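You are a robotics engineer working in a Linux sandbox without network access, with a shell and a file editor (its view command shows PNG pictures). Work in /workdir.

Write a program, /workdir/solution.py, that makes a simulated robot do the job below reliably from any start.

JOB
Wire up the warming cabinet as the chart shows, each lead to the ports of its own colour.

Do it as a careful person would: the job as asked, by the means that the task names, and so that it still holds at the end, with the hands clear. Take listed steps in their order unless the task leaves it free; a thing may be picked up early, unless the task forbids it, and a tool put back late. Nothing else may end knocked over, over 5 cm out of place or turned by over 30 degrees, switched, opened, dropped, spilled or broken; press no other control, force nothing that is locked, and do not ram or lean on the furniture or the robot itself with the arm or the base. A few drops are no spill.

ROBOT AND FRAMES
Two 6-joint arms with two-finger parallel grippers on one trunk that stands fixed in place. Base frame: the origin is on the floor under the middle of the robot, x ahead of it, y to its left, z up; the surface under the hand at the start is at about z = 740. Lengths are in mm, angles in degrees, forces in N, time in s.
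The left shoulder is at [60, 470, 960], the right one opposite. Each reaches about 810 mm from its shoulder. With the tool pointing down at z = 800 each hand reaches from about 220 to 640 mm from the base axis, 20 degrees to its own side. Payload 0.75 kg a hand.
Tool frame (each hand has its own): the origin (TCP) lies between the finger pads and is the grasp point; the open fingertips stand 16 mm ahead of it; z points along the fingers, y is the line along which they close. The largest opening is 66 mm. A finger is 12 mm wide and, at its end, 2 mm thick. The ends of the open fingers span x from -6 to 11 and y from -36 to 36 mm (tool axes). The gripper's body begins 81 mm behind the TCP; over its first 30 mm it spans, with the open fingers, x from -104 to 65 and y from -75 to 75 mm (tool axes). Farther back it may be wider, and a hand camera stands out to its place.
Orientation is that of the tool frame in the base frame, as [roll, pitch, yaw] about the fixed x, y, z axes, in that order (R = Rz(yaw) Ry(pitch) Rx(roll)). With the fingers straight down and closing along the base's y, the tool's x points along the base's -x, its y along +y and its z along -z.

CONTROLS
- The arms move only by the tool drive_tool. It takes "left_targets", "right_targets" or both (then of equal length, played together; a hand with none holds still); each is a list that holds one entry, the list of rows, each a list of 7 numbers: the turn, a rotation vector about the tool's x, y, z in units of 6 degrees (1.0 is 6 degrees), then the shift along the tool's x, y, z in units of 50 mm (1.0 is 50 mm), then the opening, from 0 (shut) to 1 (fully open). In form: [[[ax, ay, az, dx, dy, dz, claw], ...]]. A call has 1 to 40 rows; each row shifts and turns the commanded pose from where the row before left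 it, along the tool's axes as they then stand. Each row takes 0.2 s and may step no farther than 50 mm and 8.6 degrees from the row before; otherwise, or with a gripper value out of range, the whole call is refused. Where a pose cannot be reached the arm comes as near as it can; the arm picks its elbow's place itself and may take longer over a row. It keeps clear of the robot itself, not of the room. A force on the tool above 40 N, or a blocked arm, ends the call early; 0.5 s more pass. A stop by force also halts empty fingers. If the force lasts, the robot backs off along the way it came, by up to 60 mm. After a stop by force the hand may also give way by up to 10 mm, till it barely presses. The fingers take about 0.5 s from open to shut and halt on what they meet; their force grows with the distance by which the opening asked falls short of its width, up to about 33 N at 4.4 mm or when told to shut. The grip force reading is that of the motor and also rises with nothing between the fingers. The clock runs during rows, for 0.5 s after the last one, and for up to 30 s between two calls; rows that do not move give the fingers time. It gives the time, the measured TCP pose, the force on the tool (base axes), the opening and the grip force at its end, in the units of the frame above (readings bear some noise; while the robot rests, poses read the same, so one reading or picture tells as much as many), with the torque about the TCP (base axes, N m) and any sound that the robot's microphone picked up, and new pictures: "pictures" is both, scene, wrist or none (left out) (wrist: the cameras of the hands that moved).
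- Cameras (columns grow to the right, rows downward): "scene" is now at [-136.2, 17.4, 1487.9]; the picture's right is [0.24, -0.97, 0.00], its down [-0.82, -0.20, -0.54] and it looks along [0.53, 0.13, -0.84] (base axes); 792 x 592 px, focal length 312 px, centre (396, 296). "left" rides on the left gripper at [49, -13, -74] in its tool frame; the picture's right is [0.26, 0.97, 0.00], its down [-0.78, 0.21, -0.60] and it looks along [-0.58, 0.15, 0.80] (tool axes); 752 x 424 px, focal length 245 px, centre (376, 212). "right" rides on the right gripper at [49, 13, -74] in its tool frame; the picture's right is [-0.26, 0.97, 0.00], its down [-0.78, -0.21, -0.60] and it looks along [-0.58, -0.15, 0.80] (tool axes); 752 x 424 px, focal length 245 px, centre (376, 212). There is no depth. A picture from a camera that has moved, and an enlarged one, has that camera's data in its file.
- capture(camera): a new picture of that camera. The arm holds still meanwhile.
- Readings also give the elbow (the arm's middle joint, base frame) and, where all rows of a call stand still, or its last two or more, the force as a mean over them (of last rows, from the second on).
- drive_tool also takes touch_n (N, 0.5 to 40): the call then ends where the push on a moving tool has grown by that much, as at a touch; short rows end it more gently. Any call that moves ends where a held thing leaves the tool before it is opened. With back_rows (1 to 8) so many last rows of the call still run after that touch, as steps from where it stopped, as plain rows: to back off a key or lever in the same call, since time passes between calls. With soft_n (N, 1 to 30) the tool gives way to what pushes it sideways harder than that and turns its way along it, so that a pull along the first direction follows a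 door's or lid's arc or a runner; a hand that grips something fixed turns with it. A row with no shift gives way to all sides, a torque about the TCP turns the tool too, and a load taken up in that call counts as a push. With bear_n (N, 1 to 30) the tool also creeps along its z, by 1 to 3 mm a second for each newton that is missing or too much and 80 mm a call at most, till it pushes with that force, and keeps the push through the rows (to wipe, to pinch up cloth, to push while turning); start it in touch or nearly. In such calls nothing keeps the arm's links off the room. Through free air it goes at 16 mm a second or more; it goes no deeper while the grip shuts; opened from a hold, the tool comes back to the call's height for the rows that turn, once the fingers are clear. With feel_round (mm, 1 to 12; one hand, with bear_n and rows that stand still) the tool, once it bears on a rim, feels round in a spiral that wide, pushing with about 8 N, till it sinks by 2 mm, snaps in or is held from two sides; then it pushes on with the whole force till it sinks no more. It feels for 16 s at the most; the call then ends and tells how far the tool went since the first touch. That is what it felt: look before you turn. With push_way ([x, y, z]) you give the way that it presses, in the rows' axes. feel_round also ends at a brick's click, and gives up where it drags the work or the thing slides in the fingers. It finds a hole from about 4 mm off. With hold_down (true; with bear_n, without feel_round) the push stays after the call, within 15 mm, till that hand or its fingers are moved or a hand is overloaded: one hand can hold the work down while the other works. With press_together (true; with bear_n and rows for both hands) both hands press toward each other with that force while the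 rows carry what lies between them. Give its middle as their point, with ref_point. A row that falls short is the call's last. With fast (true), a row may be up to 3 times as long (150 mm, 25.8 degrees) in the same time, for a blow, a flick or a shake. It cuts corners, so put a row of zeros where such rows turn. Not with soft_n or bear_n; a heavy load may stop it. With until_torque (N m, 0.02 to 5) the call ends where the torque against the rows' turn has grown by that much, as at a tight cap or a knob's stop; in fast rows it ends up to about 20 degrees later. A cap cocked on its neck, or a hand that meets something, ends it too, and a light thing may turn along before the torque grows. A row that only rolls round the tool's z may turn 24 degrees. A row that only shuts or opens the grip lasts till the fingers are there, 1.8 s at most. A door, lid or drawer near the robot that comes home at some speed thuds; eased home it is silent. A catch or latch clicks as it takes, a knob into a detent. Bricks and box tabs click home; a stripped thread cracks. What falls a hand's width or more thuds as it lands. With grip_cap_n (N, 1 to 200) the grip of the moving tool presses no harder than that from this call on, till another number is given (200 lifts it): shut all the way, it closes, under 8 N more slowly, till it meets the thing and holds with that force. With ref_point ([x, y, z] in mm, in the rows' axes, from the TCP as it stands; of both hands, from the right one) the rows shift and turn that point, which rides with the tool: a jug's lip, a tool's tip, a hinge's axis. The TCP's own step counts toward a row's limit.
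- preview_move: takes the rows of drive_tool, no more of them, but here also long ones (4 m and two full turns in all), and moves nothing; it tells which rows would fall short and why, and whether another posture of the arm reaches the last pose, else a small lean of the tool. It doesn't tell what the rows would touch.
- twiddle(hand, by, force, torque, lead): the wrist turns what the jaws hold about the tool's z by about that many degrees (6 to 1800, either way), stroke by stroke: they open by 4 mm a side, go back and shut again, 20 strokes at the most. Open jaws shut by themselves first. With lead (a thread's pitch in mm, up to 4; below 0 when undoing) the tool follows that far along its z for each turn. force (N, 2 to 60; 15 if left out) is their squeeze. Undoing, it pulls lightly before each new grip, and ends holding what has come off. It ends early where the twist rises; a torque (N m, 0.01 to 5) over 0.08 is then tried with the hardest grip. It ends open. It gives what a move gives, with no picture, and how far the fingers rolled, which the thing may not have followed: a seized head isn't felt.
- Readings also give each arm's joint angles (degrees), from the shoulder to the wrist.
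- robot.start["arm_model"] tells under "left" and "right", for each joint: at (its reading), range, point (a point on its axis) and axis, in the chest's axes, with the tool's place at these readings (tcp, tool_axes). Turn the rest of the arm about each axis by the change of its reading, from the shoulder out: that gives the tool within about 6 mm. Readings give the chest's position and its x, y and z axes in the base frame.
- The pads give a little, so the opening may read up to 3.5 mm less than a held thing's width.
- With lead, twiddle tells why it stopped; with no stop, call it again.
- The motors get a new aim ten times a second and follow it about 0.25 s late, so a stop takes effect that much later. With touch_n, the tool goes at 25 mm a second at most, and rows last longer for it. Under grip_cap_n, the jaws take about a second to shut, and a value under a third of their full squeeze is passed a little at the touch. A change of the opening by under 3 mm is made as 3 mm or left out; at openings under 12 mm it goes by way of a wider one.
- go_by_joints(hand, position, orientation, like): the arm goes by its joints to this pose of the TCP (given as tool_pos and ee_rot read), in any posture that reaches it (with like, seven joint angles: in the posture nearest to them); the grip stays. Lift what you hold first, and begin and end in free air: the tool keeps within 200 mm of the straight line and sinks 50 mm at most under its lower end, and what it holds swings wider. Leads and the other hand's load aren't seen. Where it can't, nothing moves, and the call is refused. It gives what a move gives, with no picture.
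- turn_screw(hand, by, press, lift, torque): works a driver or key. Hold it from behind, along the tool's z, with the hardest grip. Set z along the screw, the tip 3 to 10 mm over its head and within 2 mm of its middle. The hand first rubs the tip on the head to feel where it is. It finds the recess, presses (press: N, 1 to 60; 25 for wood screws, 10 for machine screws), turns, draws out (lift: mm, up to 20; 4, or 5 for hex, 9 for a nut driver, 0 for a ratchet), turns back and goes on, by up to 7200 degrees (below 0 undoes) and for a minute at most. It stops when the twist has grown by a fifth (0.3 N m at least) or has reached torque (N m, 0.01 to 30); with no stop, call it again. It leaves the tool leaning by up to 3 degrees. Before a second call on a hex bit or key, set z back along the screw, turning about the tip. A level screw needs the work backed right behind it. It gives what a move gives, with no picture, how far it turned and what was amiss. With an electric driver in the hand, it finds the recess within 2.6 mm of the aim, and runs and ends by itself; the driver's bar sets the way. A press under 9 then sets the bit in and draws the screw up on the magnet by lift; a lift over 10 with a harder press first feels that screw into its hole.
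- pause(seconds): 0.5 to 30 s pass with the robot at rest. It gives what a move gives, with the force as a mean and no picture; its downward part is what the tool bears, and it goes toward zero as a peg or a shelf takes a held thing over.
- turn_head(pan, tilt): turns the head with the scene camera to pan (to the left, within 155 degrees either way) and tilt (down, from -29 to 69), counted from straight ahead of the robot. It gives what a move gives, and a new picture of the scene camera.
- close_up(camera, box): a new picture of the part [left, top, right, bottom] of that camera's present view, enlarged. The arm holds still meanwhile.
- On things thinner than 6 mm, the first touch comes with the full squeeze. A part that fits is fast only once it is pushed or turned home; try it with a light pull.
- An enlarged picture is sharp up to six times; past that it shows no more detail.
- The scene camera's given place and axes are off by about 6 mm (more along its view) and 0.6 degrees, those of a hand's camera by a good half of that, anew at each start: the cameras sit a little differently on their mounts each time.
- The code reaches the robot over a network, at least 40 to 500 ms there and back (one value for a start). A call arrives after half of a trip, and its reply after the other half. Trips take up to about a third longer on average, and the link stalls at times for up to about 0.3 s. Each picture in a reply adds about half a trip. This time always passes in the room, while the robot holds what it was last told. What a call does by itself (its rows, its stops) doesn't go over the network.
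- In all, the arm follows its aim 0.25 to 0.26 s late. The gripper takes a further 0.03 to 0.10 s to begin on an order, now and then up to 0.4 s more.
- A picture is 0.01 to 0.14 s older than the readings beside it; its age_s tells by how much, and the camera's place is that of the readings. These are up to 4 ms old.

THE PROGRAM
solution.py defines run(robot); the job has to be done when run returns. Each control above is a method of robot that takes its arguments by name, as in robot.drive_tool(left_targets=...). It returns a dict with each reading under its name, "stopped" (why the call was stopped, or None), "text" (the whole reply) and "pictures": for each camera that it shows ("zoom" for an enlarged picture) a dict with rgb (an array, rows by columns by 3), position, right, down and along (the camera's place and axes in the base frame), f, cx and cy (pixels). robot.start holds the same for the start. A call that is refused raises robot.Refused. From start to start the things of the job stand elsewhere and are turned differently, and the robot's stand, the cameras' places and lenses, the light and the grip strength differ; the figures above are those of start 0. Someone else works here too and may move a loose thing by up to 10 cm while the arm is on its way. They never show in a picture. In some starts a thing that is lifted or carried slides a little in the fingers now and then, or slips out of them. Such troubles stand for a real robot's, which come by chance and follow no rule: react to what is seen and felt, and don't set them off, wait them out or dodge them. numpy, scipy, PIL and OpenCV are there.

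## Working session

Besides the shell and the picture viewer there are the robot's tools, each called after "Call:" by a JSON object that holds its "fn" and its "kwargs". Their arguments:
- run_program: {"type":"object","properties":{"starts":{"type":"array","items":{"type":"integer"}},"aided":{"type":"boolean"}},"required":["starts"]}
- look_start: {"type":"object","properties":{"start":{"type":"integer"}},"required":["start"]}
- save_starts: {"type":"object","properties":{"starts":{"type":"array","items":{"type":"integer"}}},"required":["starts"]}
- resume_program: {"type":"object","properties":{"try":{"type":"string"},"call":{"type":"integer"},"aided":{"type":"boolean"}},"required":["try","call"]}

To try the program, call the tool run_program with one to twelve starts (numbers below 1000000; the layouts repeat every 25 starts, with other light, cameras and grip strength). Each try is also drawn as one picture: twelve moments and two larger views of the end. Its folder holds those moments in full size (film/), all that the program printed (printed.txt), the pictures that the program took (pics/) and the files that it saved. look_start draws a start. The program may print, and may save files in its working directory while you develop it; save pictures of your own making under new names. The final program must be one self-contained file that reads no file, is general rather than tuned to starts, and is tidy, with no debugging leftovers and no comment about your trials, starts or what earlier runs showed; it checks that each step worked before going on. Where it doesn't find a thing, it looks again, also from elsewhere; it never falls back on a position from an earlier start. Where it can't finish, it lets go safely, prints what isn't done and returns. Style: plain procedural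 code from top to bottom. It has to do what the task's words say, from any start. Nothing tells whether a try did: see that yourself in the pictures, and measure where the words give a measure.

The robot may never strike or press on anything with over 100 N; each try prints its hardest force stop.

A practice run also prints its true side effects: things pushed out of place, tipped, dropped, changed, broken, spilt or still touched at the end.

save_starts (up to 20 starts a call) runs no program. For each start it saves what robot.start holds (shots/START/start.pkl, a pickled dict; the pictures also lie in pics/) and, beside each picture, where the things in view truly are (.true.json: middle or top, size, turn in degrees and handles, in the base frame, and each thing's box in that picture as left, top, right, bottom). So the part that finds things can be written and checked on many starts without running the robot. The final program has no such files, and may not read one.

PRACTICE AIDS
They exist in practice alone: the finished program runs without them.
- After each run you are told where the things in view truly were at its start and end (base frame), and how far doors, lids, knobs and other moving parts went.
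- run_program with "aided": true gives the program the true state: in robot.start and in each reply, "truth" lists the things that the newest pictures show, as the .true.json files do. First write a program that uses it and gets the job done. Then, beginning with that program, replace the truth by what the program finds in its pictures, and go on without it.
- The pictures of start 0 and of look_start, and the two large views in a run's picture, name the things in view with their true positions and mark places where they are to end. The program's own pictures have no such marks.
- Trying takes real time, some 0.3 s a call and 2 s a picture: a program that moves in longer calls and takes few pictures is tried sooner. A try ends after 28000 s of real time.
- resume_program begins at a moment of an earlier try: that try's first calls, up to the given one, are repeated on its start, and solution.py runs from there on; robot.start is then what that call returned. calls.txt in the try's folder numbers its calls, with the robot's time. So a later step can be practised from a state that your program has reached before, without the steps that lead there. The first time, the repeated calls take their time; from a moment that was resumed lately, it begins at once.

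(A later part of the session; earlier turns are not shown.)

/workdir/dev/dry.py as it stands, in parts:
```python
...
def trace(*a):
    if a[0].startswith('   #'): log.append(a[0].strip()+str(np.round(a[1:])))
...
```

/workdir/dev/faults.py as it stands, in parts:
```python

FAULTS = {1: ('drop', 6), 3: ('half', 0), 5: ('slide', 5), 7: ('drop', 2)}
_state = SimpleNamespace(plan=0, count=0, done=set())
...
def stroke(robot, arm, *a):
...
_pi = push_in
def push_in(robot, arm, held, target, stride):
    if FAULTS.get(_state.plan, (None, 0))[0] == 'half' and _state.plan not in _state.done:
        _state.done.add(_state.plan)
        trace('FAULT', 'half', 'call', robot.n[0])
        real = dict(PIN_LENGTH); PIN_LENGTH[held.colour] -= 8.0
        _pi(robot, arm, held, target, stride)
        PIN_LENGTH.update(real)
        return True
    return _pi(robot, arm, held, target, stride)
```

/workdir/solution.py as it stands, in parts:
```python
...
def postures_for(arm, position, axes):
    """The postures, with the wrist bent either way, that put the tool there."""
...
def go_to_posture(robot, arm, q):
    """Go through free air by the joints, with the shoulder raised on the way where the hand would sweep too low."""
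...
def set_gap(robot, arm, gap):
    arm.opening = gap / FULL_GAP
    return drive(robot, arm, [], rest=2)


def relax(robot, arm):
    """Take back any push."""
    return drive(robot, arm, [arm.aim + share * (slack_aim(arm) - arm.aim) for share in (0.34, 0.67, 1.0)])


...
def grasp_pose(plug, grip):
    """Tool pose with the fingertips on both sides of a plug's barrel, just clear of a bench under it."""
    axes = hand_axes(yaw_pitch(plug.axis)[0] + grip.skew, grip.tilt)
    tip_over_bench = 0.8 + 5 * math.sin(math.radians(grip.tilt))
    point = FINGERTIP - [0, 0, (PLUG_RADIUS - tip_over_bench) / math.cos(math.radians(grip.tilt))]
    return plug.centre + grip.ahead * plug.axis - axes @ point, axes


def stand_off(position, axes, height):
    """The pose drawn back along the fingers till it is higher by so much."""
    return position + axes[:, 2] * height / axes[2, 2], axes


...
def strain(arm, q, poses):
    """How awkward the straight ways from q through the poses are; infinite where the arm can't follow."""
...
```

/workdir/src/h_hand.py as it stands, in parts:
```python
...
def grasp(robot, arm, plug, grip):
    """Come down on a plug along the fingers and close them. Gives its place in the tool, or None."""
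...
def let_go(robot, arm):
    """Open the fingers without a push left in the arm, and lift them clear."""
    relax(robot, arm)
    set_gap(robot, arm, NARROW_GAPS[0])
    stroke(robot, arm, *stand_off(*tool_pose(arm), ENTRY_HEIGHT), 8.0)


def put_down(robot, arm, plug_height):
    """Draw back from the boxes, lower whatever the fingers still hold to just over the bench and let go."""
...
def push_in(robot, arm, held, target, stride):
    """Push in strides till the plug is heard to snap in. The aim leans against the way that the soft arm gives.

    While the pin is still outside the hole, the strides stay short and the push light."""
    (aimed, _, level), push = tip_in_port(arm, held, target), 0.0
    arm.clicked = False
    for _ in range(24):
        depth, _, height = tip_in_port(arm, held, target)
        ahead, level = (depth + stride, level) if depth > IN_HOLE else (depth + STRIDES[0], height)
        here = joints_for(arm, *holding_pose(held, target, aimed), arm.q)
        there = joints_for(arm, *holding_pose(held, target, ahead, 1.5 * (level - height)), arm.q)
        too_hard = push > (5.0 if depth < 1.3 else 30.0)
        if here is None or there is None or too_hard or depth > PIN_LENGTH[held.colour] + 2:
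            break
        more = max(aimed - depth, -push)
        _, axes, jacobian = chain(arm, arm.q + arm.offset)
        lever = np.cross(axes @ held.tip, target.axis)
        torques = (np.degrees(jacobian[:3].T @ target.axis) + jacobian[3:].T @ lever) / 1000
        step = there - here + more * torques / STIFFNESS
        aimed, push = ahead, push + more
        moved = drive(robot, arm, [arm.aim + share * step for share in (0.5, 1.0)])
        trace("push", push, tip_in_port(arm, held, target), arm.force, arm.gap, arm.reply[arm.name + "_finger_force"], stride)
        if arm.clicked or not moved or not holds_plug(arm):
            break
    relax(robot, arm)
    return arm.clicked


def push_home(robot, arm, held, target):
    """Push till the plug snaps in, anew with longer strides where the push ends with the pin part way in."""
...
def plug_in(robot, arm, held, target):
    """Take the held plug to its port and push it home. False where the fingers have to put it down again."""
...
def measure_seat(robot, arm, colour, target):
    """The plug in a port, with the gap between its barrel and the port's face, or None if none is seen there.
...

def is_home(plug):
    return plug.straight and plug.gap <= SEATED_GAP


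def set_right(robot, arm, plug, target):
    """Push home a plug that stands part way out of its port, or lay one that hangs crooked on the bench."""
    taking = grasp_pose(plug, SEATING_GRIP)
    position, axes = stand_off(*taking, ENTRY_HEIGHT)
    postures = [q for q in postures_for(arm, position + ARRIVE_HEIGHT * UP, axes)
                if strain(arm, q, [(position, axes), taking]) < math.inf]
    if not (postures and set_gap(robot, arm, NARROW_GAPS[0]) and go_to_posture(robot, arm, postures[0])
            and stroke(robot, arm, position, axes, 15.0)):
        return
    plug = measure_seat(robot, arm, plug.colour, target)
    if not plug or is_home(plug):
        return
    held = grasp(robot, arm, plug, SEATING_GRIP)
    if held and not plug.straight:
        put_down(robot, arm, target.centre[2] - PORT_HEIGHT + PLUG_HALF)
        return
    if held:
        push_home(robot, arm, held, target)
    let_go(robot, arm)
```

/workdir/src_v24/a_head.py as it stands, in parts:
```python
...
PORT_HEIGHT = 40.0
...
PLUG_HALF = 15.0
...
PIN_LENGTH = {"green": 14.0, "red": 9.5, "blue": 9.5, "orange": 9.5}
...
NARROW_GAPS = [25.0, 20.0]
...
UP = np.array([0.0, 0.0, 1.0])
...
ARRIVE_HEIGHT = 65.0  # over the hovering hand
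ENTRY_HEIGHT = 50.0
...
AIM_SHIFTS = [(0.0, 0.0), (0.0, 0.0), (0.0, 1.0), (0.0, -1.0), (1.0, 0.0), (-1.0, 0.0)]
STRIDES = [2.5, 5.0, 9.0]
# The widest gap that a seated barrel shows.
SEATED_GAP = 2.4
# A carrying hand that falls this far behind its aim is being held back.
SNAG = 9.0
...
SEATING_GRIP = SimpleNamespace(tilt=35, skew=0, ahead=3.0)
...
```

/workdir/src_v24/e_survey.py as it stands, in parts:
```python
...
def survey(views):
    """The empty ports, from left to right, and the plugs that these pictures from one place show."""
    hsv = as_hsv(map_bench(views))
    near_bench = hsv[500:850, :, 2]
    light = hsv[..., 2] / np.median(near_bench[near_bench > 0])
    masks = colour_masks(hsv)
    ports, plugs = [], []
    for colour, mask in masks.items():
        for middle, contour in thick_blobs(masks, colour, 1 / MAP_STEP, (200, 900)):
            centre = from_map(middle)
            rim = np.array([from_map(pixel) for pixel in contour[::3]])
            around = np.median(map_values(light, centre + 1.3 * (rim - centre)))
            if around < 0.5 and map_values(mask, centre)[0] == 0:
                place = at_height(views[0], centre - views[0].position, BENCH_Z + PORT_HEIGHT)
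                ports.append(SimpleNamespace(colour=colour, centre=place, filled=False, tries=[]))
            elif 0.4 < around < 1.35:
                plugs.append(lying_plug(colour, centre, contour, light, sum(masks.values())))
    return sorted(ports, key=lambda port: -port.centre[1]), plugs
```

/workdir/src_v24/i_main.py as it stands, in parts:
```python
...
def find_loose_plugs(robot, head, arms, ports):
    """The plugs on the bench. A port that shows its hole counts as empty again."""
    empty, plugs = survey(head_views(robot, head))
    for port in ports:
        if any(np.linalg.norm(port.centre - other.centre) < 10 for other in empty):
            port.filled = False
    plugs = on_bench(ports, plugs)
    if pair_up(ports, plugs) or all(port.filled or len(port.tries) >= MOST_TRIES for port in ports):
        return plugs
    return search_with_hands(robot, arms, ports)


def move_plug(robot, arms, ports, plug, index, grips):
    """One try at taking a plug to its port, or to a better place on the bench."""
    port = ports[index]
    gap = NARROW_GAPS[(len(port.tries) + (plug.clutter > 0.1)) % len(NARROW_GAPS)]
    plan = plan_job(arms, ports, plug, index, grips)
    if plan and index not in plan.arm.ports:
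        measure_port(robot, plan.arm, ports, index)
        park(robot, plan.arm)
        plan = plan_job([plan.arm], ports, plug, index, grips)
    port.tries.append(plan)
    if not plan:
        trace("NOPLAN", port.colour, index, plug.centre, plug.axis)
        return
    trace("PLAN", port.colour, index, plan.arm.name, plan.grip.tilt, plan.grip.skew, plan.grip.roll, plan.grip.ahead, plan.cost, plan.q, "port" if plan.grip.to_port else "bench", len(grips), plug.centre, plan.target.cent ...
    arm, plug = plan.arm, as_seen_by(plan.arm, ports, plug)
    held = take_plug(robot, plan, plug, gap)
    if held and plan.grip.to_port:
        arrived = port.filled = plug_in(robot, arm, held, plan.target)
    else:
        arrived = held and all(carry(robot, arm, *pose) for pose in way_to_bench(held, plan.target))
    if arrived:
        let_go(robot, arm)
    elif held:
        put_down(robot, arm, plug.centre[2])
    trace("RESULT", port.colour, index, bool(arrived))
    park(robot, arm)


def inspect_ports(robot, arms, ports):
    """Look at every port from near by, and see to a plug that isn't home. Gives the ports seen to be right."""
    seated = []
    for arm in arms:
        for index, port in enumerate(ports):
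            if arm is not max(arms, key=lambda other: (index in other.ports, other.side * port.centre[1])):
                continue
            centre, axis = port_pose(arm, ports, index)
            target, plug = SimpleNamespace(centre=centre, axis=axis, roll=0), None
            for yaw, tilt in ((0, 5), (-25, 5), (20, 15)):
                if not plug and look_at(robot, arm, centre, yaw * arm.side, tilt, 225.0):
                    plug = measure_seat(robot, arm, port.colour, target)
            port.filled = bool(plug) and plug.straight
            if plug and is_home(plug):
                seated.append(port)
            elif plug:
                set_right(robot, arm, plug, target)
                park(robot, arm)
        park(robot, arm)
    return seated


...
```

```bash
cd /workdir && python3 - <<'EOF'
def sub(path, old, new):
    s = open(path).read()
    assert s.count(old) == 1, (path, old[:60], s.count(old))
    open(path, 'w').write(s.replace(old, new))
sub('src/a_head.py', '''STRIDES = [2.5, 5.0, 9.0]
# The widest gap that a seated barrel shows.
SEATED_GAP = 2.4
''', '''STRIDES = [2.5, 5.0, 9.0, 13.0, 17.0]
# The widest gap between barrel and port at which a plug counts as home, with and without a click heard.
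SEATED_GAP = {True: 3.0, False: 1.5}
''')
sub('src/h_hand.py', 'too_hard = push > (5.0 if depth < 1.3 else 30.0)', 'too_hard = push > (5.0 if depth < 1.3 else 35.0)')
sub('src/h_hand.py', '''def is_home(plug):
    return plug.straight and plug.gap <= SEATED_GAP


''', '')
s = open('src/h_hand.py').read()
a = s.index('def set_right(')
s = s[:a] + '''def set_right(robot, arm, plug, target):
    """Push home a plug that stands part way out of its port, or lay one that hangs crooked on the bench.

    True where it snapped in."""
    taking = grasp_pose(plug, SEATING_GRIP)
    position, axes = stand_off(*taking, ENTRY_HEIGHT)
    postures = [q for q in postures_for(arm, position + ARRIVE_HEIGHT * UP, axes)
                if strain(arm, q, [(position, axes), taking]) < math.inf]
    if not (postures and set_gap(robot, arm, NARROW_GAPS[0]) and go_to_posture(robot, arm, postures[0])
            and stroke(robot, arm, position, axes, 15.0)):
        return False
    plug = measure_seat(robot, arm, plug.colour, target)
    if not plug:
        return False
    held = grasp(robot, arm, plug, SEATING_GRIP)
    if held and not plug.straight:
        put_down(robot, arm, target.centre[2] - PORT_HEIGHT + PLUG_HALF)
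        return False
    clicked = bool(held) and relax(robot, arm) and push_home(robot, arm, held, target)
    let_go(robot, arm)
    return clicked


'''
open('src/h_hand.py', 'w').write(s)
sub('src/e_survey.py', 'filled=False, tries=[]', 'filled=False, clicked=False, tries=[]')
sub('src/i_main.py', '            port.filled = False\n', '            port.filled = port.clicked = False\n')
sub('src/i_main.py', 'arrived = port.filled = plug_in(', 'arrived = port.filled = port.clicked = plug_in(')
sub('src/i_main.py', '''            if plug and is_home(plug):
                seated.append(port)
            elif plug:
                set_right(robot, arm, plug, target)
''', '''            if port.filled and plug.gap <= SEATED_GAP[port.clicked]:
                seated.append(port)
            elif plug:
                port.clicked = set_right(robot, arm, plug, target)
''')
s = open('dev/faults.py').read()
s = s.replace("FAULTS = {1: ('drop', 6), 3: ('half', 0), 5: ('slide', 5), 7: ('drop', 2)}", "FAULTS = {1: ('drop', 6), 3: ('half', 8.0), 5: ('half', 10.5), 7: ('drop', 9)}")
s = s.replace("PIN_LENGTH[held.colour] -= 8.0", "cut = FAULTS[_state.plan][1]")
s = s.replace("        _pi(robot, arm, held, target, stride)\n", "        PIN_LENGTH[held.colour] -= cut + (4.5 if held.colour == 'green' and cut > 9 else 0)\n        _pi(robot, arm, held, target, stride)\n")
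open('dev/faults.py', 'w').write(s)
EOF
tail -12 dev/faults.py; cat src/[a-z]_*.py dev/trace.py dev/faults.py > solution.py; python3 -c "import solution"
```

```text
    return _st2(robot, arm, *a)
_pi = push_in
def push_in(robot, arm, held, target, stride):
    if FAULTS.get(_state.plan, (None, 0))[0] == 'half' and _state.plan not in _state.done:
        _state.done.add(_state.plan)
        trace('FAULT', 'half', 'call', robot.n[0])
        real = dict(PIN_LENGTH); cut = FAULTS[_state.plan][1]
        PIN_LENGTH[held.colour] -= cut + (4.5 if held.colour == 'green' and cut > 9 else 0)
        _pi(robot, arm, held, target, stride)
        PIN_LENGTH.update(real)
        return True
    return _pi(robot, arm, held, target, stride)
```

Call:
{"fn": "run_program", "kwargs": {"starts": [39,44,45,46,47,48]}}

```text
start 39: the program ran to its end; ended at 718 s after 538 calls; force stops 0; side effects: none; picture: runs/026_start39/film.png
truly, at the start (base frame, mm): red lead middle [283.0, 216.0, 743.0]; red plug middle [391.0, 278.0, 747.0], turned -100.0 degrees; red plug middle [363.0, 120.0, 747.0], turned -100.0 degrees; orange lead middle [302.0, -150.0, 742.0]; orange plug middle [399.0, 57.0, 747.0], turned -94.0 degrees; orange plug middle [411.0, -372.0, 747.0], turned -92.0 degrees; blue lead middle [305.0, -148.0, 745.0]; blue plug middle [401.0, 4.0, 747.0], turned -94.0 degrees; blue plug middle [399.0, -310.0, 747.0], turned -94.0 degrees; green lead middle [335.0, -169.0, 749.0]; green plug middle [367.0, -73.0, 747.0], turned -93.0 degrees; wiring chart middle [702.0, 148.0, 873.0], turned -87.0 degrees
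truly, at the end (base frame, mm): red lead middle [336.0, 142.0, 759.0]; red plug middle [429.0, 220.0, 779.0], turned -90.0 degrees; red plug middle [429.0, 65.0, 780.0], turned -89.0 degrees; orange lead middle [290.0, -137.0, 754.0]; orange plug middle [429.0, 15.0, 779.0], turned -91.0 degrees; orange plug middle [429.0, -295.0, 780.0], turned -90.0 degrees; blue lead middle [339.0, -194.0, 758.0]; blue plug middle [430.0, -35.0, 780.0], turned -91.0 degrees; blue plug middle [429.0, -355.0, 780.0], turned -90.0 degrees; green lead middle [359.0, -171.0, 760.0]; green plug middle [430.0, -85.0, 780.0], turned -90.0 degrees
All plugs are home in the ports of their colour.

start 44: the program ran to its end; ended at 707 s after 552 calls; force stops 0; side effects: none; picture: runs/026_start44/film.png
truly, at the start (base frame, mm): red lead middle [242.0, 116.0, 743.0]; red plug middle [303.0, 224.0, 747.0], turned -69.0 degrees; red plug middle [359.0, 74.0, 747.0], turned -69.0 degrees; orange lead middle [260.0, -234.0, 742.0]; orange plug middle [370.0, -20.0, 747.0], turned -91.0 degrees; orange plug middle [364.0, -450.0, 747.0], turned -91.0 degrees; blue lead middle [259.0, -237.0, 745.0]; blue plug middle [317.0, -59.0, 747.0], turned -76.0 degrees; blue plug middle [384.0, -372.0, 747.0], turned -78.0 degrees; green lead middle [347.0, -207.0, 749.0]; green plug middle [394.0, -97.0, 747.0], turned -83.0 degrees
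truly, at the end (base frame, mm): red lead middle [335.0, 94.0, 759.0]; red plug middle [428.0, 170.0, 780.0], turned -90.0 degrees; red plug middle [428.0, 15.0, 779.0], turned -91.0 degrees; orange lead middle [291.0, -191.0, 754.0]; orange plug middle [430.0, -35.0, 780.0], turned -89.0 degrees; orange plug middle [429.0, -345.0, 780.0], turned -90.0 degrees; blue lead middle [340.0, -246.0, 760.0]; blue plug middle [428.0, -85.0, 780.0], turned -91.0 degrees; blue plug middle [429.0, -405.0, 781.0], turned -89.0 degrees; green lead middle [360.0, -221.0, 758.0]; green plug middle [432.0, -135.0, 780.0], turned -91.0 degrees
All plugs are home in the ports of their colour.

start 45: the program ran to its end; ended at 982 s after 648 calls; force stops 5, the hardest at 40 N; side effects: none; picture: runs/026_start45/film.png
truly, at the start (base frame, mm): red lead middle [376.0, 265.0, 743.0]; red plug middle [481.0, 332.0, 747.0], turned -98.0 degrees; red plug middle [459.0, 173.0, 747.0], turned -98.0 degrees; orange lead middle [336.0, -68.0, 742.0]; orange plug middle [461.0, 132.0, 747.0], turned -99.0 degrees; orange plug middle [421.0, -293.0, 747.0], turned -96.0 degrees; blue lead middle [293.0, -56.0, 744.0]; blue plug middle [427.0, 68.0, 747.0], turned -107.0 degrees; blue plug middle [339.0, -236.0, 747.0], turned -106.0 degrees; green lead middle [391.0, -182.0, 749.0]; green plug middle [434.0, -93.0, 747.0], turned -91.0 degrees
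truly, at the end (base frame, mm): red lead middle [384.0, 144.0, 755.0]; red plug middle [480.0, 220.0, 780.0], turned -90.0 degrees; red plug middle [473.0, 65.0, 773.0], turned -91.0 degrees; orange lead middle [342.0, -135.0, 752.0]; orange plug middle [479.0, 15.0, 780.0], turned -91.0 degrees; orange plug middle [479.0, -295.0, 779.0], turned -90.0 degrees; blue lead middle [389.0, -194.0, 758.0]; blue plug middle [479.0, -35.0, 779.0], turned -92.0 degrees; blue plug middle [480.0, -355.0, 780.0], turned -90.0 degrees; green lead middle [409.0, -169.0, 761.0]; green plug middle [481.0, -85.0, 780.0], turned -91.0 degrees
Not done: no plug was seen to be home in these ports: red

start 46: the program ran to its end; ended at 696 s after 554 calls; force stops 1, the hardest at 40 N; side effects: none; picture: runs/026_start46/film.png
truly, at the start (base frame, mm): red lead middle [340.0, 299.0, 743.0]; red plug middle [449.0, 357.0, 747.0], turned -102.0 degrees; red plug middle [416.0, 201.0, 747.0], turned -102.0 degrees; orange lead middle [243.0, -99.0, 739.0]; orange plug middle [375.0, 101.0, 747.0], turned -97.0 degrees; orange plug middle [322.0, -324.0, 747.0], turned -97.0 degrees; blue lead middle [324.0, -25.0, 743.0]; blue plug middle [443.0, 116.0, 747.0], turned -100.0 degrees; blue plug middle [387.0, -199.0, 747.0], turned -100.0 degrees; green lead middle [392.0, -94.0, 749.0]; green plug middle [430.0, 13.0, 747.0], turned -95.0 degrees
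truly, at the end (base frame, mm): red lead middle [386.0, 191.0, 759.0]; red plug middle [479.0, 270.0, 779.0], turned -89.0 degrees; red plug middle [480.0, 115.0, 780.0], turned -90.0 degrees; orange lead middle [342.0, -91.0, 755.0]; orange plug middle [480.0, 65.0, 780.0], turned -90.0 degrees; orange plug middle [479.0, -246.0, 780.0], turned -88.0 degrees; blue lead middle [388.0, -145.0, 757.0]; blue plug middle [478.0, 15.0, 780.0], turned -89.0 degrees; blue plug middle [479.0, -305.0, 780.0], turned -90.0 degrees; green lead middle [408.0, -112.0, 765.0]; green plug middle [482.0, -35.0, 780.0], turned -90.0 degrees
All plugs are home in the ports of their colour.

start 47: the program ran to its end; ended at 679 s after 544 calls; force stops 1, the hardest at 40 N; side effects: none; picture: runs/026_start47/film.png
truly, at the start (base frame, mm): red lead middle [286.0, 258.0, 743.0]; red plug middle [392.0, 324.0, 747.0], turned -98.0 degrees; red plug middle [368.0, 165.0, 747.0], turned -98.0 degrees; orange lead middle [290.0, -159.0, 742.0]; orange plug middle [367.0, 69.0, 747.0], turned -82.0 degrees; orange plug middle [425.0, -357.0, 747.0], turned -82.0 degrees; blue lead middle [326.0, -99.0, 743.0]; blue plug middle [435.0, 51.0, 747.0], turned -96.0 degrees; blue plug middle [401.0, -267.0, 747.0], turned -96.0 degrees; green lead middle [383.0, -103.0, 749.0]; green plug middle [407.0, -1.0, 747.0], turned -96.0 degrees
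truly, at the end (base frame, mm): red lead middle [386.0, 192.0, 764.0]; red plug middle [480.0, 270.0, 780.0], turned -89.0 degrees; red plug middle [479.0, 115.0, 781.0], turned -89.0 degrees; orange lead middle [341.0, -90.0, 755.0]; orange plug middle [479.0, 65.0, 780.0], turned -90.0 degrees; orange plug middle [479.0, -245.0, 780.0], turned -90.0 degrees; blue lead middle [388.0, -146.0, 760.0]; blue plug middle [478.0, 15.0, 780.0], turned -90.0 degrees; blue plug middle [478.0, -305.0, 780.0], turned -90.0 degrees; green lead middle [409.0, -122.0, 759.0]; green plug middle [481.0, -35.0, 780.0], turned -89.0 degrees
All plugs are home in the ports of their colour.

start 48: the program ran to its end; ended at 914 s after 631 calls; force stops 0; side effects: none; picture: runs/026_start48/film.png
truly, at the start (base frame, mm): red lead middle [278.0, 151.0, 743.0]; red plug middle [354.0, 250.0, 747.0], turned -78.0 degrees; red plug middle [388.0, 94.0, 747.0], turned -78.0 degrees; orange lead middle [257.0, -257.0, 742.0]; orange plug middle [314.0, -23.0, 747.0], turned -77.0 degrees; orange plug middle [409.0, -443.0, 747.0], turned -77.0 degrees; blue lead middle [305.0, -205.0, 743.0]; blue plug middle [394.0, -43.0, 747.0], turned -89.0 degrees; blue plug middle [401.0, -363.0, 747.0], turned -89.0 degrees; green lead middle [343.0, -212.0, 749.0]; green plug middle [389.0, -116.0, 747.0], turned -93.0 degrees; wiring chart middle [707.0, 73.0, 873.0], turned -104.0 degrees
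truly, at the end (base frame, mm): red lead middle [333.0, 93.0, 757.0]; red plug middle [429.0, 170.0, 780.0], turned -90.0 degrees; red plug middle [423.0, 14.0, 777.0], turned -85.0 degrees; orange lead middle [268.0, -189.0, 748.0]; orange plug middle [368.0, -33.0, 747.0], turned -111.0 degrees; orange plug middle [429.0, -345.0, 780.0], turned -89.0 degrees; blue lead middle [340.0, -246.0, 757.0]; blue plug middle [430.0, -85.0, 780.0], turned -90.0 degrees; blue plug middle [430.0, -405.0, 780.0], turned -90.0 degrees; green lead middle [359.0, -220.0, 760.0]; green plug middle [432.0, -135.0, 780.0], turned -90.0 degrees
Not done: no plug was seen to be home in these ports: red, orange
```

```bash
cd /workdir && for s in 45 48; do echo == $s; grep -n "FAULT\|^seat\|#\|PLAN\|RESULT" runs/026_start$s/trace.txt | grep -v snap | cut -c1-110 | awk '!/seat True/ || $4>2 || $5<115'; done
```

```text
== 45
54:PLAN green 4 right 30 0 0 3.00 0.39 [ 54.53  29.11  87.72 -31.49  48.87  78.3 ] port 185 [422.39 -79.34 747
73:FAULT drop call 72
75:RESULT green 4 False
76:PLAN red 0 left 45 0 0 3.00 3.23 [ 26.44   4.79 135.21  77.66 -17.09 -61.75] port 185 [470.83 346.67 747.  
129:RESULT red 0 True
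130:PLAN blue 3 left 30 0 -15 3.00 3.03 [ 54.66  28.16  89.48 -28.17  39.28  56.18] port 185 [417.26  80.88 74
160:FAULT half call 178
165:RESULT blue 3 True
166:PLAN orange 2 left 30 0 -15 3.00 1.70 [ 47.55  24.93  95.   -30.1   37.9   59.68] port 185 [451.06 145.92 
207:RESULT orange 2 True
208:PLAN red 1 left 40 0 0 3.00 2.22 [ 55.13  34.46  82.71 -42.6   69.98 111.61] port 185 [448.23 179.48 747. 
234:FAULT half call 267
237:RESULT red 1 True
238:PLAN green 4 right 40 0 0 3.00 3.14 [ 58.64  30.15  90.38 -46.88  48.05  94.5 ] port 185 [438.31 -70.5  74
294:RESULT green 4 True
295:PLAN blue 6 right 30 0 -15 3.00 2.12 [  47.82   -2.37  135.64  143.85  -26.88 -114.78] port 185 [ 326.04 -
314:FAULT drop call 362
315:RESULT blue 6 False
316:PLAN orange 5 right 30 0 0 3.00 0.86 [  34.14    5.08  125.96  144.89  -30.1  -113.52] port 185 [ 411.27 -
347:RESULT orange 5 True
348:PLAN blue 6 right 40 0 0 3.00 3.20 [ 31.66  -2.26 141.26 106.38 -22.7  -77.25] port 185 [ 407.45 -326.15  
384:   #446 drive_tool 678.20 ['stopped in row 2 (right hand): the force on the tool passed its limit at 40 N 
390:   #453 drive_tool 688.00 ['stopped in row 3 (right hand): the force on the tool passed its limit at 40 N 
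394:   #458 drive_tool 694.70 ['stopped in row 3 (right hand): the force on the tool passed its limit at 40 N 
396:   #461 drive_tool 698.80 ['stopped in row 3 (right hand): the force on the tool passed its limit at 40 N 
398:   #464 drive_tool 702.90 ['stopped in row 3 (right hand): the force on the tool passed its limit at 40 N 
417:RESULT blue 6 True
421:seat True 109.17 10.53 210.51 0.93 [466.1   67.72 774.13] [-0.14  9.7 ]
423:seat True 122.74 11.71 142.03 0.89 [465.58  67.58 775.65] [-0.17  3.19]
437:seat True 106.94 6.64 204.32 0.89 [461.13 -29.82 779.05] [0.68 3.88]
439:seat True 121.09 7.39 201.50 0.82 [460.97 -29.81 779.58] [0.57 3.75]
466:seat True 109.10 10.13 214.11 0.93 [466.67  68.62 774.04] [-1.89  9.99]
468:seat True 121.75 11.61 141.52 0.89 [466.14  68.17 775.22] [-1.67  4.03]
490:seat True 108.13 9.79 196.24 0.93 [467.1   65.76 773.43] [ 4.11 12.36]
492:seat True 120.16 11.52 138.42 0.89 [466.27  65.85 775.08] [3.49 4.61]
== 48
54:PLAN green 4 right 30 0 0 3.00 0.43 [ 57.72  22.74  98.78 -36.14  48.46  86.06] port 185 [ 404.89 -116.9   
69:FAULT drop call 71
71:RESULT green 4 False
72:PLAN red 0 left 30 0 0 3.00 0.47 [ 49.77   4.99 125.68 -39.94  42.93  94.04] port 185 [373.21 251.06 747.  
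110:RESULT red 0 True
111:PLAN red 1 left 30 0 0 3.00 1.38 [ 59.8   33.23  80.23 -31.11  68.88 101.69] port 185 [407.71  89.84 747. 
139:FAULT half call 156
143:RESULT red 1 True
144:PLAN blue 3 right 30 0 0 3.00 0.40 [ 61.11  33.15  81.   -32.89  54.46  80.59] port 185 [412.65 -44.19 747
183:RESULT blue 3 True
187:PLAN orange 2 right 30 0 0 3.00 0.73 [ 69.67  26.94  91.76 -34.26  48.92  80.34] port 185 [331.68 -23.69 7
212:FAULT half call 244
215:RESULT orange 2 True
216:PLAN green 4 right 40 0 0 3.00 3.20 [ 62.92  20.5  107.26 -52.97  48.83 106.99] port 185 [ 404.39 -131.95 
249:RESULT green 4 True
250:PLAN orange 5 right 50 0 0 0.00 11.25 [  0.56 -11.32 158.94 -20.92 -18.07  18.76] bench 60 [ 425.14 -445.6
268:FAULT drop call 312
269:RESULT orange 5 False
270:PLAN blue 6 right 40 -15 0 3.00 5.20 [ 30.84  -5.1  144.2  106.05 -22.8  -75.68] port 185 [ 417.86 -367.05
302:RESULT blue 6 True
303:PLAN orange 5 right 40 0 0 3.00 2.34 [   6.98   -9.69  149.25 -108.42  -25.39   82.02] port 185 [ 378.48 -
353:RESULT orange 5 False
354:PLAN orange 5 right 35 -15 0 3.00 6.19 [ 33.88  -7.69 144.04 125.25 -22.69 -96.22] port 185 [ 386.36 -344.
386:RESULT orange 5 True
390:seat True 106.43 8.06 210.17 0.92 [431.08  20.15 776.66] [-0.91  6.21]
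392:seat True 120.52 9.29 211.27 0.86 [430.85  20.65 777.16] [-0.86  6.04]
401:seat True 109.00 11.44 195.65 0.95 [429.98 -38.39 774.63] [ 0.72 16.51]
403:seat True 121.46 13.79 139.00 0.92 [429.75 -38.2  775.92] [0.11 8.45]
422:seat True 107.06 8.24 215.84 0.92 [430.89  19.52 776.  ] [0.92 7.7 ]
424:seat True 120.25 9.64 210.63 0.86 [431.12  19.74 776.7 ] [0.84 7.43]
434:seat True 113.39 7.57 118.82 0.95 [435.26 -37.   772.75] [-4.3  13.52]
436:seat True 122.42 11.03 119.07 0.97 [435.64 -37.17 773.16] [-3.8 22.8]
452:seat True 107.53 8.19 219.78 0.92 [431.08  19.44 775.99] [0.87 7.44]
454:seat True 120.90 9.70 203.15 0.86 [430.81  19.78 776.71] [0.85 7.15]
463:seat True 113.93 2.39 104.30 0.91 [439.65 -37.23 773.64] [-5.84  6.59]
464:seat False 113.93 12.87 205.97 0.98 [430.59 -36.42 770.77] [-4.76 24.9 ]
466:seat True 119.67 5.46 71.03 0.94 [437.77 -36.76 776.  ] [-5.35  7.03]
467:seat False 119.67 17.56 193.22 0.92 [430.47 -36.22 771.27] [-4.98 24.92]
```

```bash
cd /workdir && sed -n '376,417p;421,436p;466,478p' runs/026_start45/trace.txt | cut -c1-110; echo; sed -n '330,353p;389,412p' runs/026_start48/trace.txt | cut -c1-110
```

```text
push 2.22 [ 1.98  0.02 -1.  ] [-20.2  -2.9  11.4] 11.80 23.60 2.50
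push 4.30 [ 1.84  0.08 -1.49] [-23.2  -4.6   9.6] 11.80 22.90 2.50
push 6.94 [ 1.93  0.1  -1.69] [-26.4  -4.2  13. ] 11.80 23.10 2.50
push 9.36 [ 1.93  0.04 -1.72] [-27.7  -7.6  10.8] 11.80 22.80 2.50
push 11.86 [ 2.54 -0.34 -1.71] [-30.   -3.4   9.8] 11.80 22.50 2.50
push 13.74 [ 2.75 -0.35 -1.83] [-32.9  -5.6  10.2] 11.80 22.90 2.50
push 16.04 [ 2.97 -0.31 -1.99] [-35.4  -3.2   5.8] 11.80 22.70 2.50
push 18.32 [ 3.01 -0.47 -2.  ] [-38.   -4.5   5.6] 11.80 23.20 2.50
   #446 drive_tool 678.20 ['stopped in row 2 (right hand): the force on the tool passed its limit at 40 N (the
push 20.77 [ 3.07  0.11 -2.33] [-3.8  1.1  0.2] 11.80 22.70 2.50
push 0.00 [ 3.16 -0.   -2.34] [-13.7  -1.4   4. ] 11.80 22.80 5.00
push 4.91 [ 3.29  0.   -2.66] [-21.1  -3.2   7.3] 11.80 23.80 5.00
push 9.78 [ 3.38 -0.08 -2.69] [-29.2  -2.3   6.8] 11.80 22.90 5.00
push 14.69 [ 3.62 -0.24 -2.96] [-35.3  -5.2   6.9] 11.80 23.20 5.00
   #453 drive_tool 688.00 ['stopped in row 3 (right hand): the force on the tool passed its limit at 40 N (the
push 19.45 [ 3.41 -0.2  -3.14] [-5.7 -0.1 -1.5] 11.80 23.30 5.00
push 0.00 [ 3.76 -0.24 -3.95] [-27.9  -4.4  10.1] 11.80 23.10 9.00
push 8.62 [ 3.95 -0.29 -4.11] [-35.4  -4.7   9.9] 11.80 23.00 9.00
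   #458 drive_tool 694.70 ['stopped in row 3 (right hand): the force on the tool passed its limit at 40 N (the
push 17.43 [ 3.87 -0.09 -4.3 ] [-3.8  0.4  0.4] 11.80 22.90 9.00
   #461 drive_tool 698.80 ['stopped in row 3 (right hand): the force on the tool passed its limit at 40 N (the
push 0.00 [ 4.47 -0.15 -5.21] [-3.6  0.9  0.5] 11.80 22.80 13.00
   #464 drive_tool 702.90 ['stopped in row 3 (right hand): the force on the tool passed its limit at 40 N (the
push 0.00 [ 6.39  0.33 -7.69] [ 0.1 -0.1 -1.2] 11.80 22.80 17.00
settle [-0.54  1.09 -1.23]
view 43 call 469
held [8.35 0.06 7.22] [  0.06 -25.6 ] 143.74
port [ 487.25 -350.37  779.26] [-0.42  0.06  0.45] 115.03
line -9.00 [-8.56  0.75  2.17]
line -5.00 [-5.28 -0.29 -0.32]
line -1.50 [-2.29  0.13 -0.07]
push 0.00 [-0.16  0.15 -0.3 ] [-13.2  -2.7   6.6] 11.80 23.30 2.50
push 0.36 [ 1.39  0.13 -0.26] [-17.8  -4.6   8.5] 11.80 22.90 2.50
push 1.31 [ 2.39  0.   -0.27] [-20.1  -4.2   8. ] 11.80 22.60 2.50
push 2.81 [ 3.44 -0.01 -0.42] [-25.8  -5.4  11.4] 11.80 23.20 2.50
push 4.26 [ 3.75 -0.02 -0.41] [-24.   -3.   11.6] 11.80 23.00 2.50
push 6.45 [ 4.2  -0.23 -0.55] [-30.5  -5.7  10.1] 11.80 23.10 2.50
push 8.50 [ 4.51 -0.34 -0.44] [-26.3  -0.8   9.7] 11.80 23.80 2.50
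push 10.69 [ 5.73 -0.27  0.1 ] [-25.3  -3.4   5.7] 11.80 23.00 2.50
   #481 drive_tool 729.20 ['heard: snap'] 
push 11.97 [ 8.38  0.12 -0.17] [-29.6  -3.8   4.2] 11.80 23.40 2.50
RESULT blue 6 True
seat True 109.17 10.53 210.51 0.93 [466.1   67.72 774.13] [-0.14  9.7 ]
view 46 call 500
seat True 122.74 11.71 142.03 0.89 [465.58  67.58 775.65] [-0.17  3.19]
settle [1.93 1.36 1.11]
settle [ 0.38  2.18 -0.77]
settle [ 0.06  2.73 -0.39]
settle [ 0.63 -0.13  1.44]
settle [-1.03 -1.39 -0.29]
grasp 12.30 [-4.   3.   3.5]
push 0.00 [-2.17  1.32 -0.04] [-6.4  4.6  0.6] 12.20 22.70 2.50
push 2.46 [-2.07  1.38 -0.27] [-8.8  5.8 -0.5] 12.20 22.50 2.50
push 4.85 [-1.81  1.31  0.07] [-11.5   7.5  -0.3] 12.20 23.30 2.50
push 7.10 [-1.72  1.32  0.16] [-12.4   5.9  -0.6] 12.20 23.00 2.50
view 47 call 520
seat True 107.17 0.58 191.83 0.89 [473.57  17.15 778.54] [-0.14  1.24]
view 48 call 524
seat True 109.10 10.13 214.11 0.93 [466.67  68.62 774.04] [-1.89  9.99]
view 55 call 574
seat True 121.75 11.61 141.52 0.89 [466.14  68.17 775.22] [-1.67  4.03]
settle [1.52 0.09 3.17]
settle [ 0.54 -1.64  0.21]
settle [-0.41  1.12 -0.49]
grasp 12.20 [-9.1 10.3  3.7]
push 0.00 [-1.99 -1.5  -0.03] [-7.6  8.4  0.5] 12.20 23.40 2.50
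push 2.38 [-1.93 -1.41  0.33] [-6.2  4.6 -0.2] 12.00 22.60 2.50
push 4.82 [-1.94 -1.26  0.32] [-9.4  3.3  0.3] 12.00 23.10 2.50
push 7.33 [-1.94 -1.21  0.32] [-13.4   8.1  -0.4] 12.00 23.00 2.50
view 56 call 592
seat True 106.54 0.57 194.24 0.89 [473.84  17.13 778.49] [-0.19  1.38]

line -1.50 [-1.73  0.06  0.69]
push 0.00 [0.68 0.13 0.3 ] [-8.1 -3.   5.7] 12.20 33.00 2.50
push 0.09 [2.07 0.23 0.58] [-11.2  -2.9   6.7] 12.20 32.90 2.50
push 1.20 [ 3.87 -0.21 -0.32] [-14.8  -4.   10.3] 12.00 33.20 2.50
push 1.90 [ 4.41 -0.09 -0.94] [-16.1  -4.9   5.8] 12.00 32.40 2.50
push 3.86 [ 5.25 -0.33 -1.58] [-12.1  -1.5   3.6] 11.80 33.10 2.50
push 5.52 [ 5.48 -0.29 -2.03] [-13.   -1.1  -4.8] 12.00 32.80 2.50
push 7.80 [ 5.46 -0.28 -1.93] [-11.    1.5 -10.3] 12.00 33.00 2.50
push 10.31 [ 5.32 -0.26 -1.82] [ -3.5   1.6 -15.6] 12.00 33.00 2.50
push 12.95 [5.06 0.01 0.13] [ -5.5   0.8 -22.7] 11.80 32.70 2.50
push 15.71 [5.13 0.12 0.29] [ -8.2   2.9 -22.8] 11.80 32.90 2.50
push 18.14 [5.13 0.12 0.29] [ -8.3   2.6 -23.7] 11.80 32.90 2.50
push 20.64 [5.42 0.09 0.59] [ -8.1   2.6 -27.3] 11.80 33.10 2.50
push 22.85 [5.89 0.22 0.71] [-19.3   4.  -17.3] 11.80 33.10 2.50
push 24.89 [5.99 0.22 0.82] [-20.7   3.4 -15.8] 11.80 33.10 2.50
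push 27.28 [6.12 0.26 0.97] [-28.2  -0.9 -17.4] 11.80 33.10 2.50
push 29.65 [6.1  0.17 0.96] [-27.2  -1.1 -14.9] 11.80 33.30 2.50
push 32.17 [7.36 0.25 2.29] [-28.8   1.2 -15.6] 11.80 33.40 2.50
push 33.41 [12.59  0.17  5.02] [-25.7   0.5 -12.5] 11.50 33.30 2.50
settle [-1.22 -0.5  -0.05]
view 41 call 410
held [13.97  0.19  9.42] [  0.8  -49.74] 140.99
port [ 449.54 -347.59  782.23] [ 0.25 -0.12  0.09] 159.81
RESULT orange 5 False
view 46 call 465
seat True 106.43 8.06 210.17 0.92 [431.08  20.15 776.66] [-0.91  6.21]
view 47 call 469
seat True 120.52 9.29 211.27 0.86 [430.85  20.65 777.16] [-0.86  6.04]
settle [-0.28  1.02 -0.19]
settle [ 0.17  0.61 -0.46]
settle [-0.2   1.29 -0.35]
grasp 12.00 [-8.7 12.   5.2]
push 0.00 [ 0.4   0.35 -0.19] [-10.6  16.8   0.5] 12.00 32.60 2.50
push 2.61 [ 0.49  0.31 -0.24] [-8.1  7.9  0.2] 12.00 32.70 2.50
push 5.02 [ 0.48  0.27 -0.24] [-9.5  5.6  1.3] 12.00 33.20 2.50
view 48 call 486
seat True 109.00 11.44 195.65 0.95 [429.98 -38.39 774.63] [ 0.72 16.51]
view 49 call 490
seat True 121.46 13.79 139.00 0.92 [429.75 -38.2  775.92] [0.11 8.45]
settle [-0.24  0.18  1.94]
settle [1.82 0.38 2.31]
settle [ 1.16 -0.39  1.87]
settle [-0.49 -0.31  1.84]
settle [1.16 0.14 3.5 ]
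settle [1.17 0.24 2.47]
grasp 0.00 [-2.  -5.7 -2.8]
view 50 call 505
seat True 105.95 0.00 194.73 0.88 [436.34 -88.01 781.69] [-0.17  0.95]
```

```bash
cd /workdir && cat > dev/ps3.py <<'EOF'
import sys,glob,re,numpy as np
def nums(l): return [float(x) for x in re.findall(r'-?\d+\.?\d*',l)]
S=[]
for pat in sys.argv[1:]:
  for run in sorted(glob.glob(f'/workdir/runs/{pat}*')):
    try: L=open(run+'/trace.txt').read().split('\n')
    except: continue
    cur=None
    for i,l in enumerate(L):
        if l.startswith('push 0.00') and not L[i-1].startswith('push'):
            cur=dict(run=run[-11:],line=i+1,P=[],snap=False,first=L[i-1].startswith('line')); S.append(cur)
        if l.startswith('push') and cur: cur['P'].append(nums(l))
        if 'heard: snap' in l and cur: cur['snap']=True
S=[s for s in S if s['first']]
print(len(S),sum(s['snap'] for s in S))
for thr in (5,7.5,10):
    d=[min([p[1] for p in s['P'] if p[0]>thr],default=99) for s in S if s['snap']]
    print('success: least depth at push >',thr,np.round(np.sort(d)[:10],1))
print('failures', [(s['run'][-7:],round(min([p[1] for p in s['P'] if p[0]>5],default=99),1)) for s in S if not s['snap']])
print('success lateral max',np.round(np.sort([max(np.hypot(p[2],p[3]) for p in s['P'][:-1] or s['P']) for s in S if s['snap']])[-12:],1))
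for s in S:
    if s['run'][:3] in('025','026') and np.ptp([p[3] for p in s['P']])>1.2: print(s['run'],s['line'],s['snap'],' '.join('%.0f:%.1f/%.1f'%(p[0],p[1],p[3]) for p in s['P'][:14]))
EOF
python3 dev/ps3.py 02[0-6] | cut -c1-700
```

```text
411 386
success: least depth at push > 5 [1.2 1.4 2.  2.2 2.4 2.5 2.6 2.6 2.7 2.7]
success: least depth at push > 7.5 [1.8 2.8 2.9 3.2 3.3 3.3 3.4 3.5 3.5 3.5]
success: least depth at push > 10 [3.  3.7 3.8 3.8 3.8 3.8 3.9 3.9 4.1 4.1]
failures [('start10', -1.2), ('start17', 0.5), ('start19', 4.3), ('start12', 99), ('start12', -0.5), ('start12', -0.1), ('start12', -0.1), ('start12', 0.1), ('start12', -0.1), ('start12', -0.0), ('start12', -0.5), ('start19', -2.4), ('start19', -3.3), ('start14', 5.1), ('start21', 4.2), ('start23', -1.6), ('start23', -2.0), ('start24', -0.6), ('start27', -0.0), ('start29', 0.5), ('start31', 5.1), ('start39', 0.6), ('start45', 0.8), ('start45', 1.9), ('start48', 5.1)]
success lateral max [2.  2.1 2.1 2.1 2.1 2.5 2.5 2.7 2.7 2.8 2.8 3.1]
025_start41 350 True 0:0.4/-0.5 0:1.5/-0.4 1:2.3/-0.9 3:3.2/-1.9 5:3.3/-1.9 7:3.6/-2.1 9:3.5/-2.0 12:3.8/-2.0 14:4.2/-2.1 16:4.6/-2.0 18:4.9/-1.6 21:5.4/-1.4 23:8.5/0.4 22:10.0/1.4
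025_start42 231 True 0:0.9/0.9 0:2.9/-0.2 1:4.7/-0.3 1:4.9/-0.3 3:6.3/-0.5 5:7.5/-0.5 6:8.2/-0.2 8:8.7/-0.2 10:9.8/-0.3 11:10.1/-0.4 13:10.3/-0.3 16:11.6/-0.5 17:13.0/-0.4
025_start43 306 True 0:1.3/0.3 0:2.9/-0.5 1:3.8/-0.5 3:5.4/-0.5 3:7.0/-0.7 4:8.7/-0.6 5:9.1/-0.7 7:9.7/-0.8 9:10.3/-1.0 11:10.6/-1.0 13:11.3/-0.8 15:12.9/-0.8 16:15.1/-0.8
026_start45 280 True 0:0.5/-0.7 0:0.9/-0.7 2:0.9/-0.7 5:1.1/-0.7 7:1.2/-0.7 0:3.6/-0.1 5:3.9/-0.1 10:5.9/0.3 13:7.2/0.8 16:8.0/1.1 21:9.3/1.0 24:11.9/1.1 27:13.9/0.6
026_start45 374 False 0:0.1/-0.5 1:1.6/-0.6 2:2.0/-1.0 4:1.8/-1.5 7:1.9/-1.7 9:1.9/-1.7 12:2.5/-1.7 14:2.8/-1.8 16:3.0/-2.0 18:3.0/-2.0 21:3.1/-2.3 0:3.2/-2.3 5:3.3/-2.7 10:3.4/-2.7
026_start47 99 True 0:0.4/-0.9 0:1.6/-1.0 2:2.1/-1.1 4:3.2/-0.8 5:3.8/-0.8 7:4.1/-0.8 9:4.4/-1.2 11:4.7/-1.6 14:4.5/-1.6 0:4.6/-1.5 5:4.8/-1.8 10:5.0/-1.8 14:5.2/-1.8 19:5.7/-1.9
026_start48 331 False 0:0.7/0.3 0:2.1/0.6 1:3.9/-0.3 2:4.4/-0.9 4:5.2/-1.6 6:5.5/-2.0 8:5.5/-1.9 10:5.3/-1.8 13:5.1/0.1 16:5.1/0.3 18:5.1/0.3 21:5.4/0.6 23:5.9/0.7 25:6.0/0.8
```

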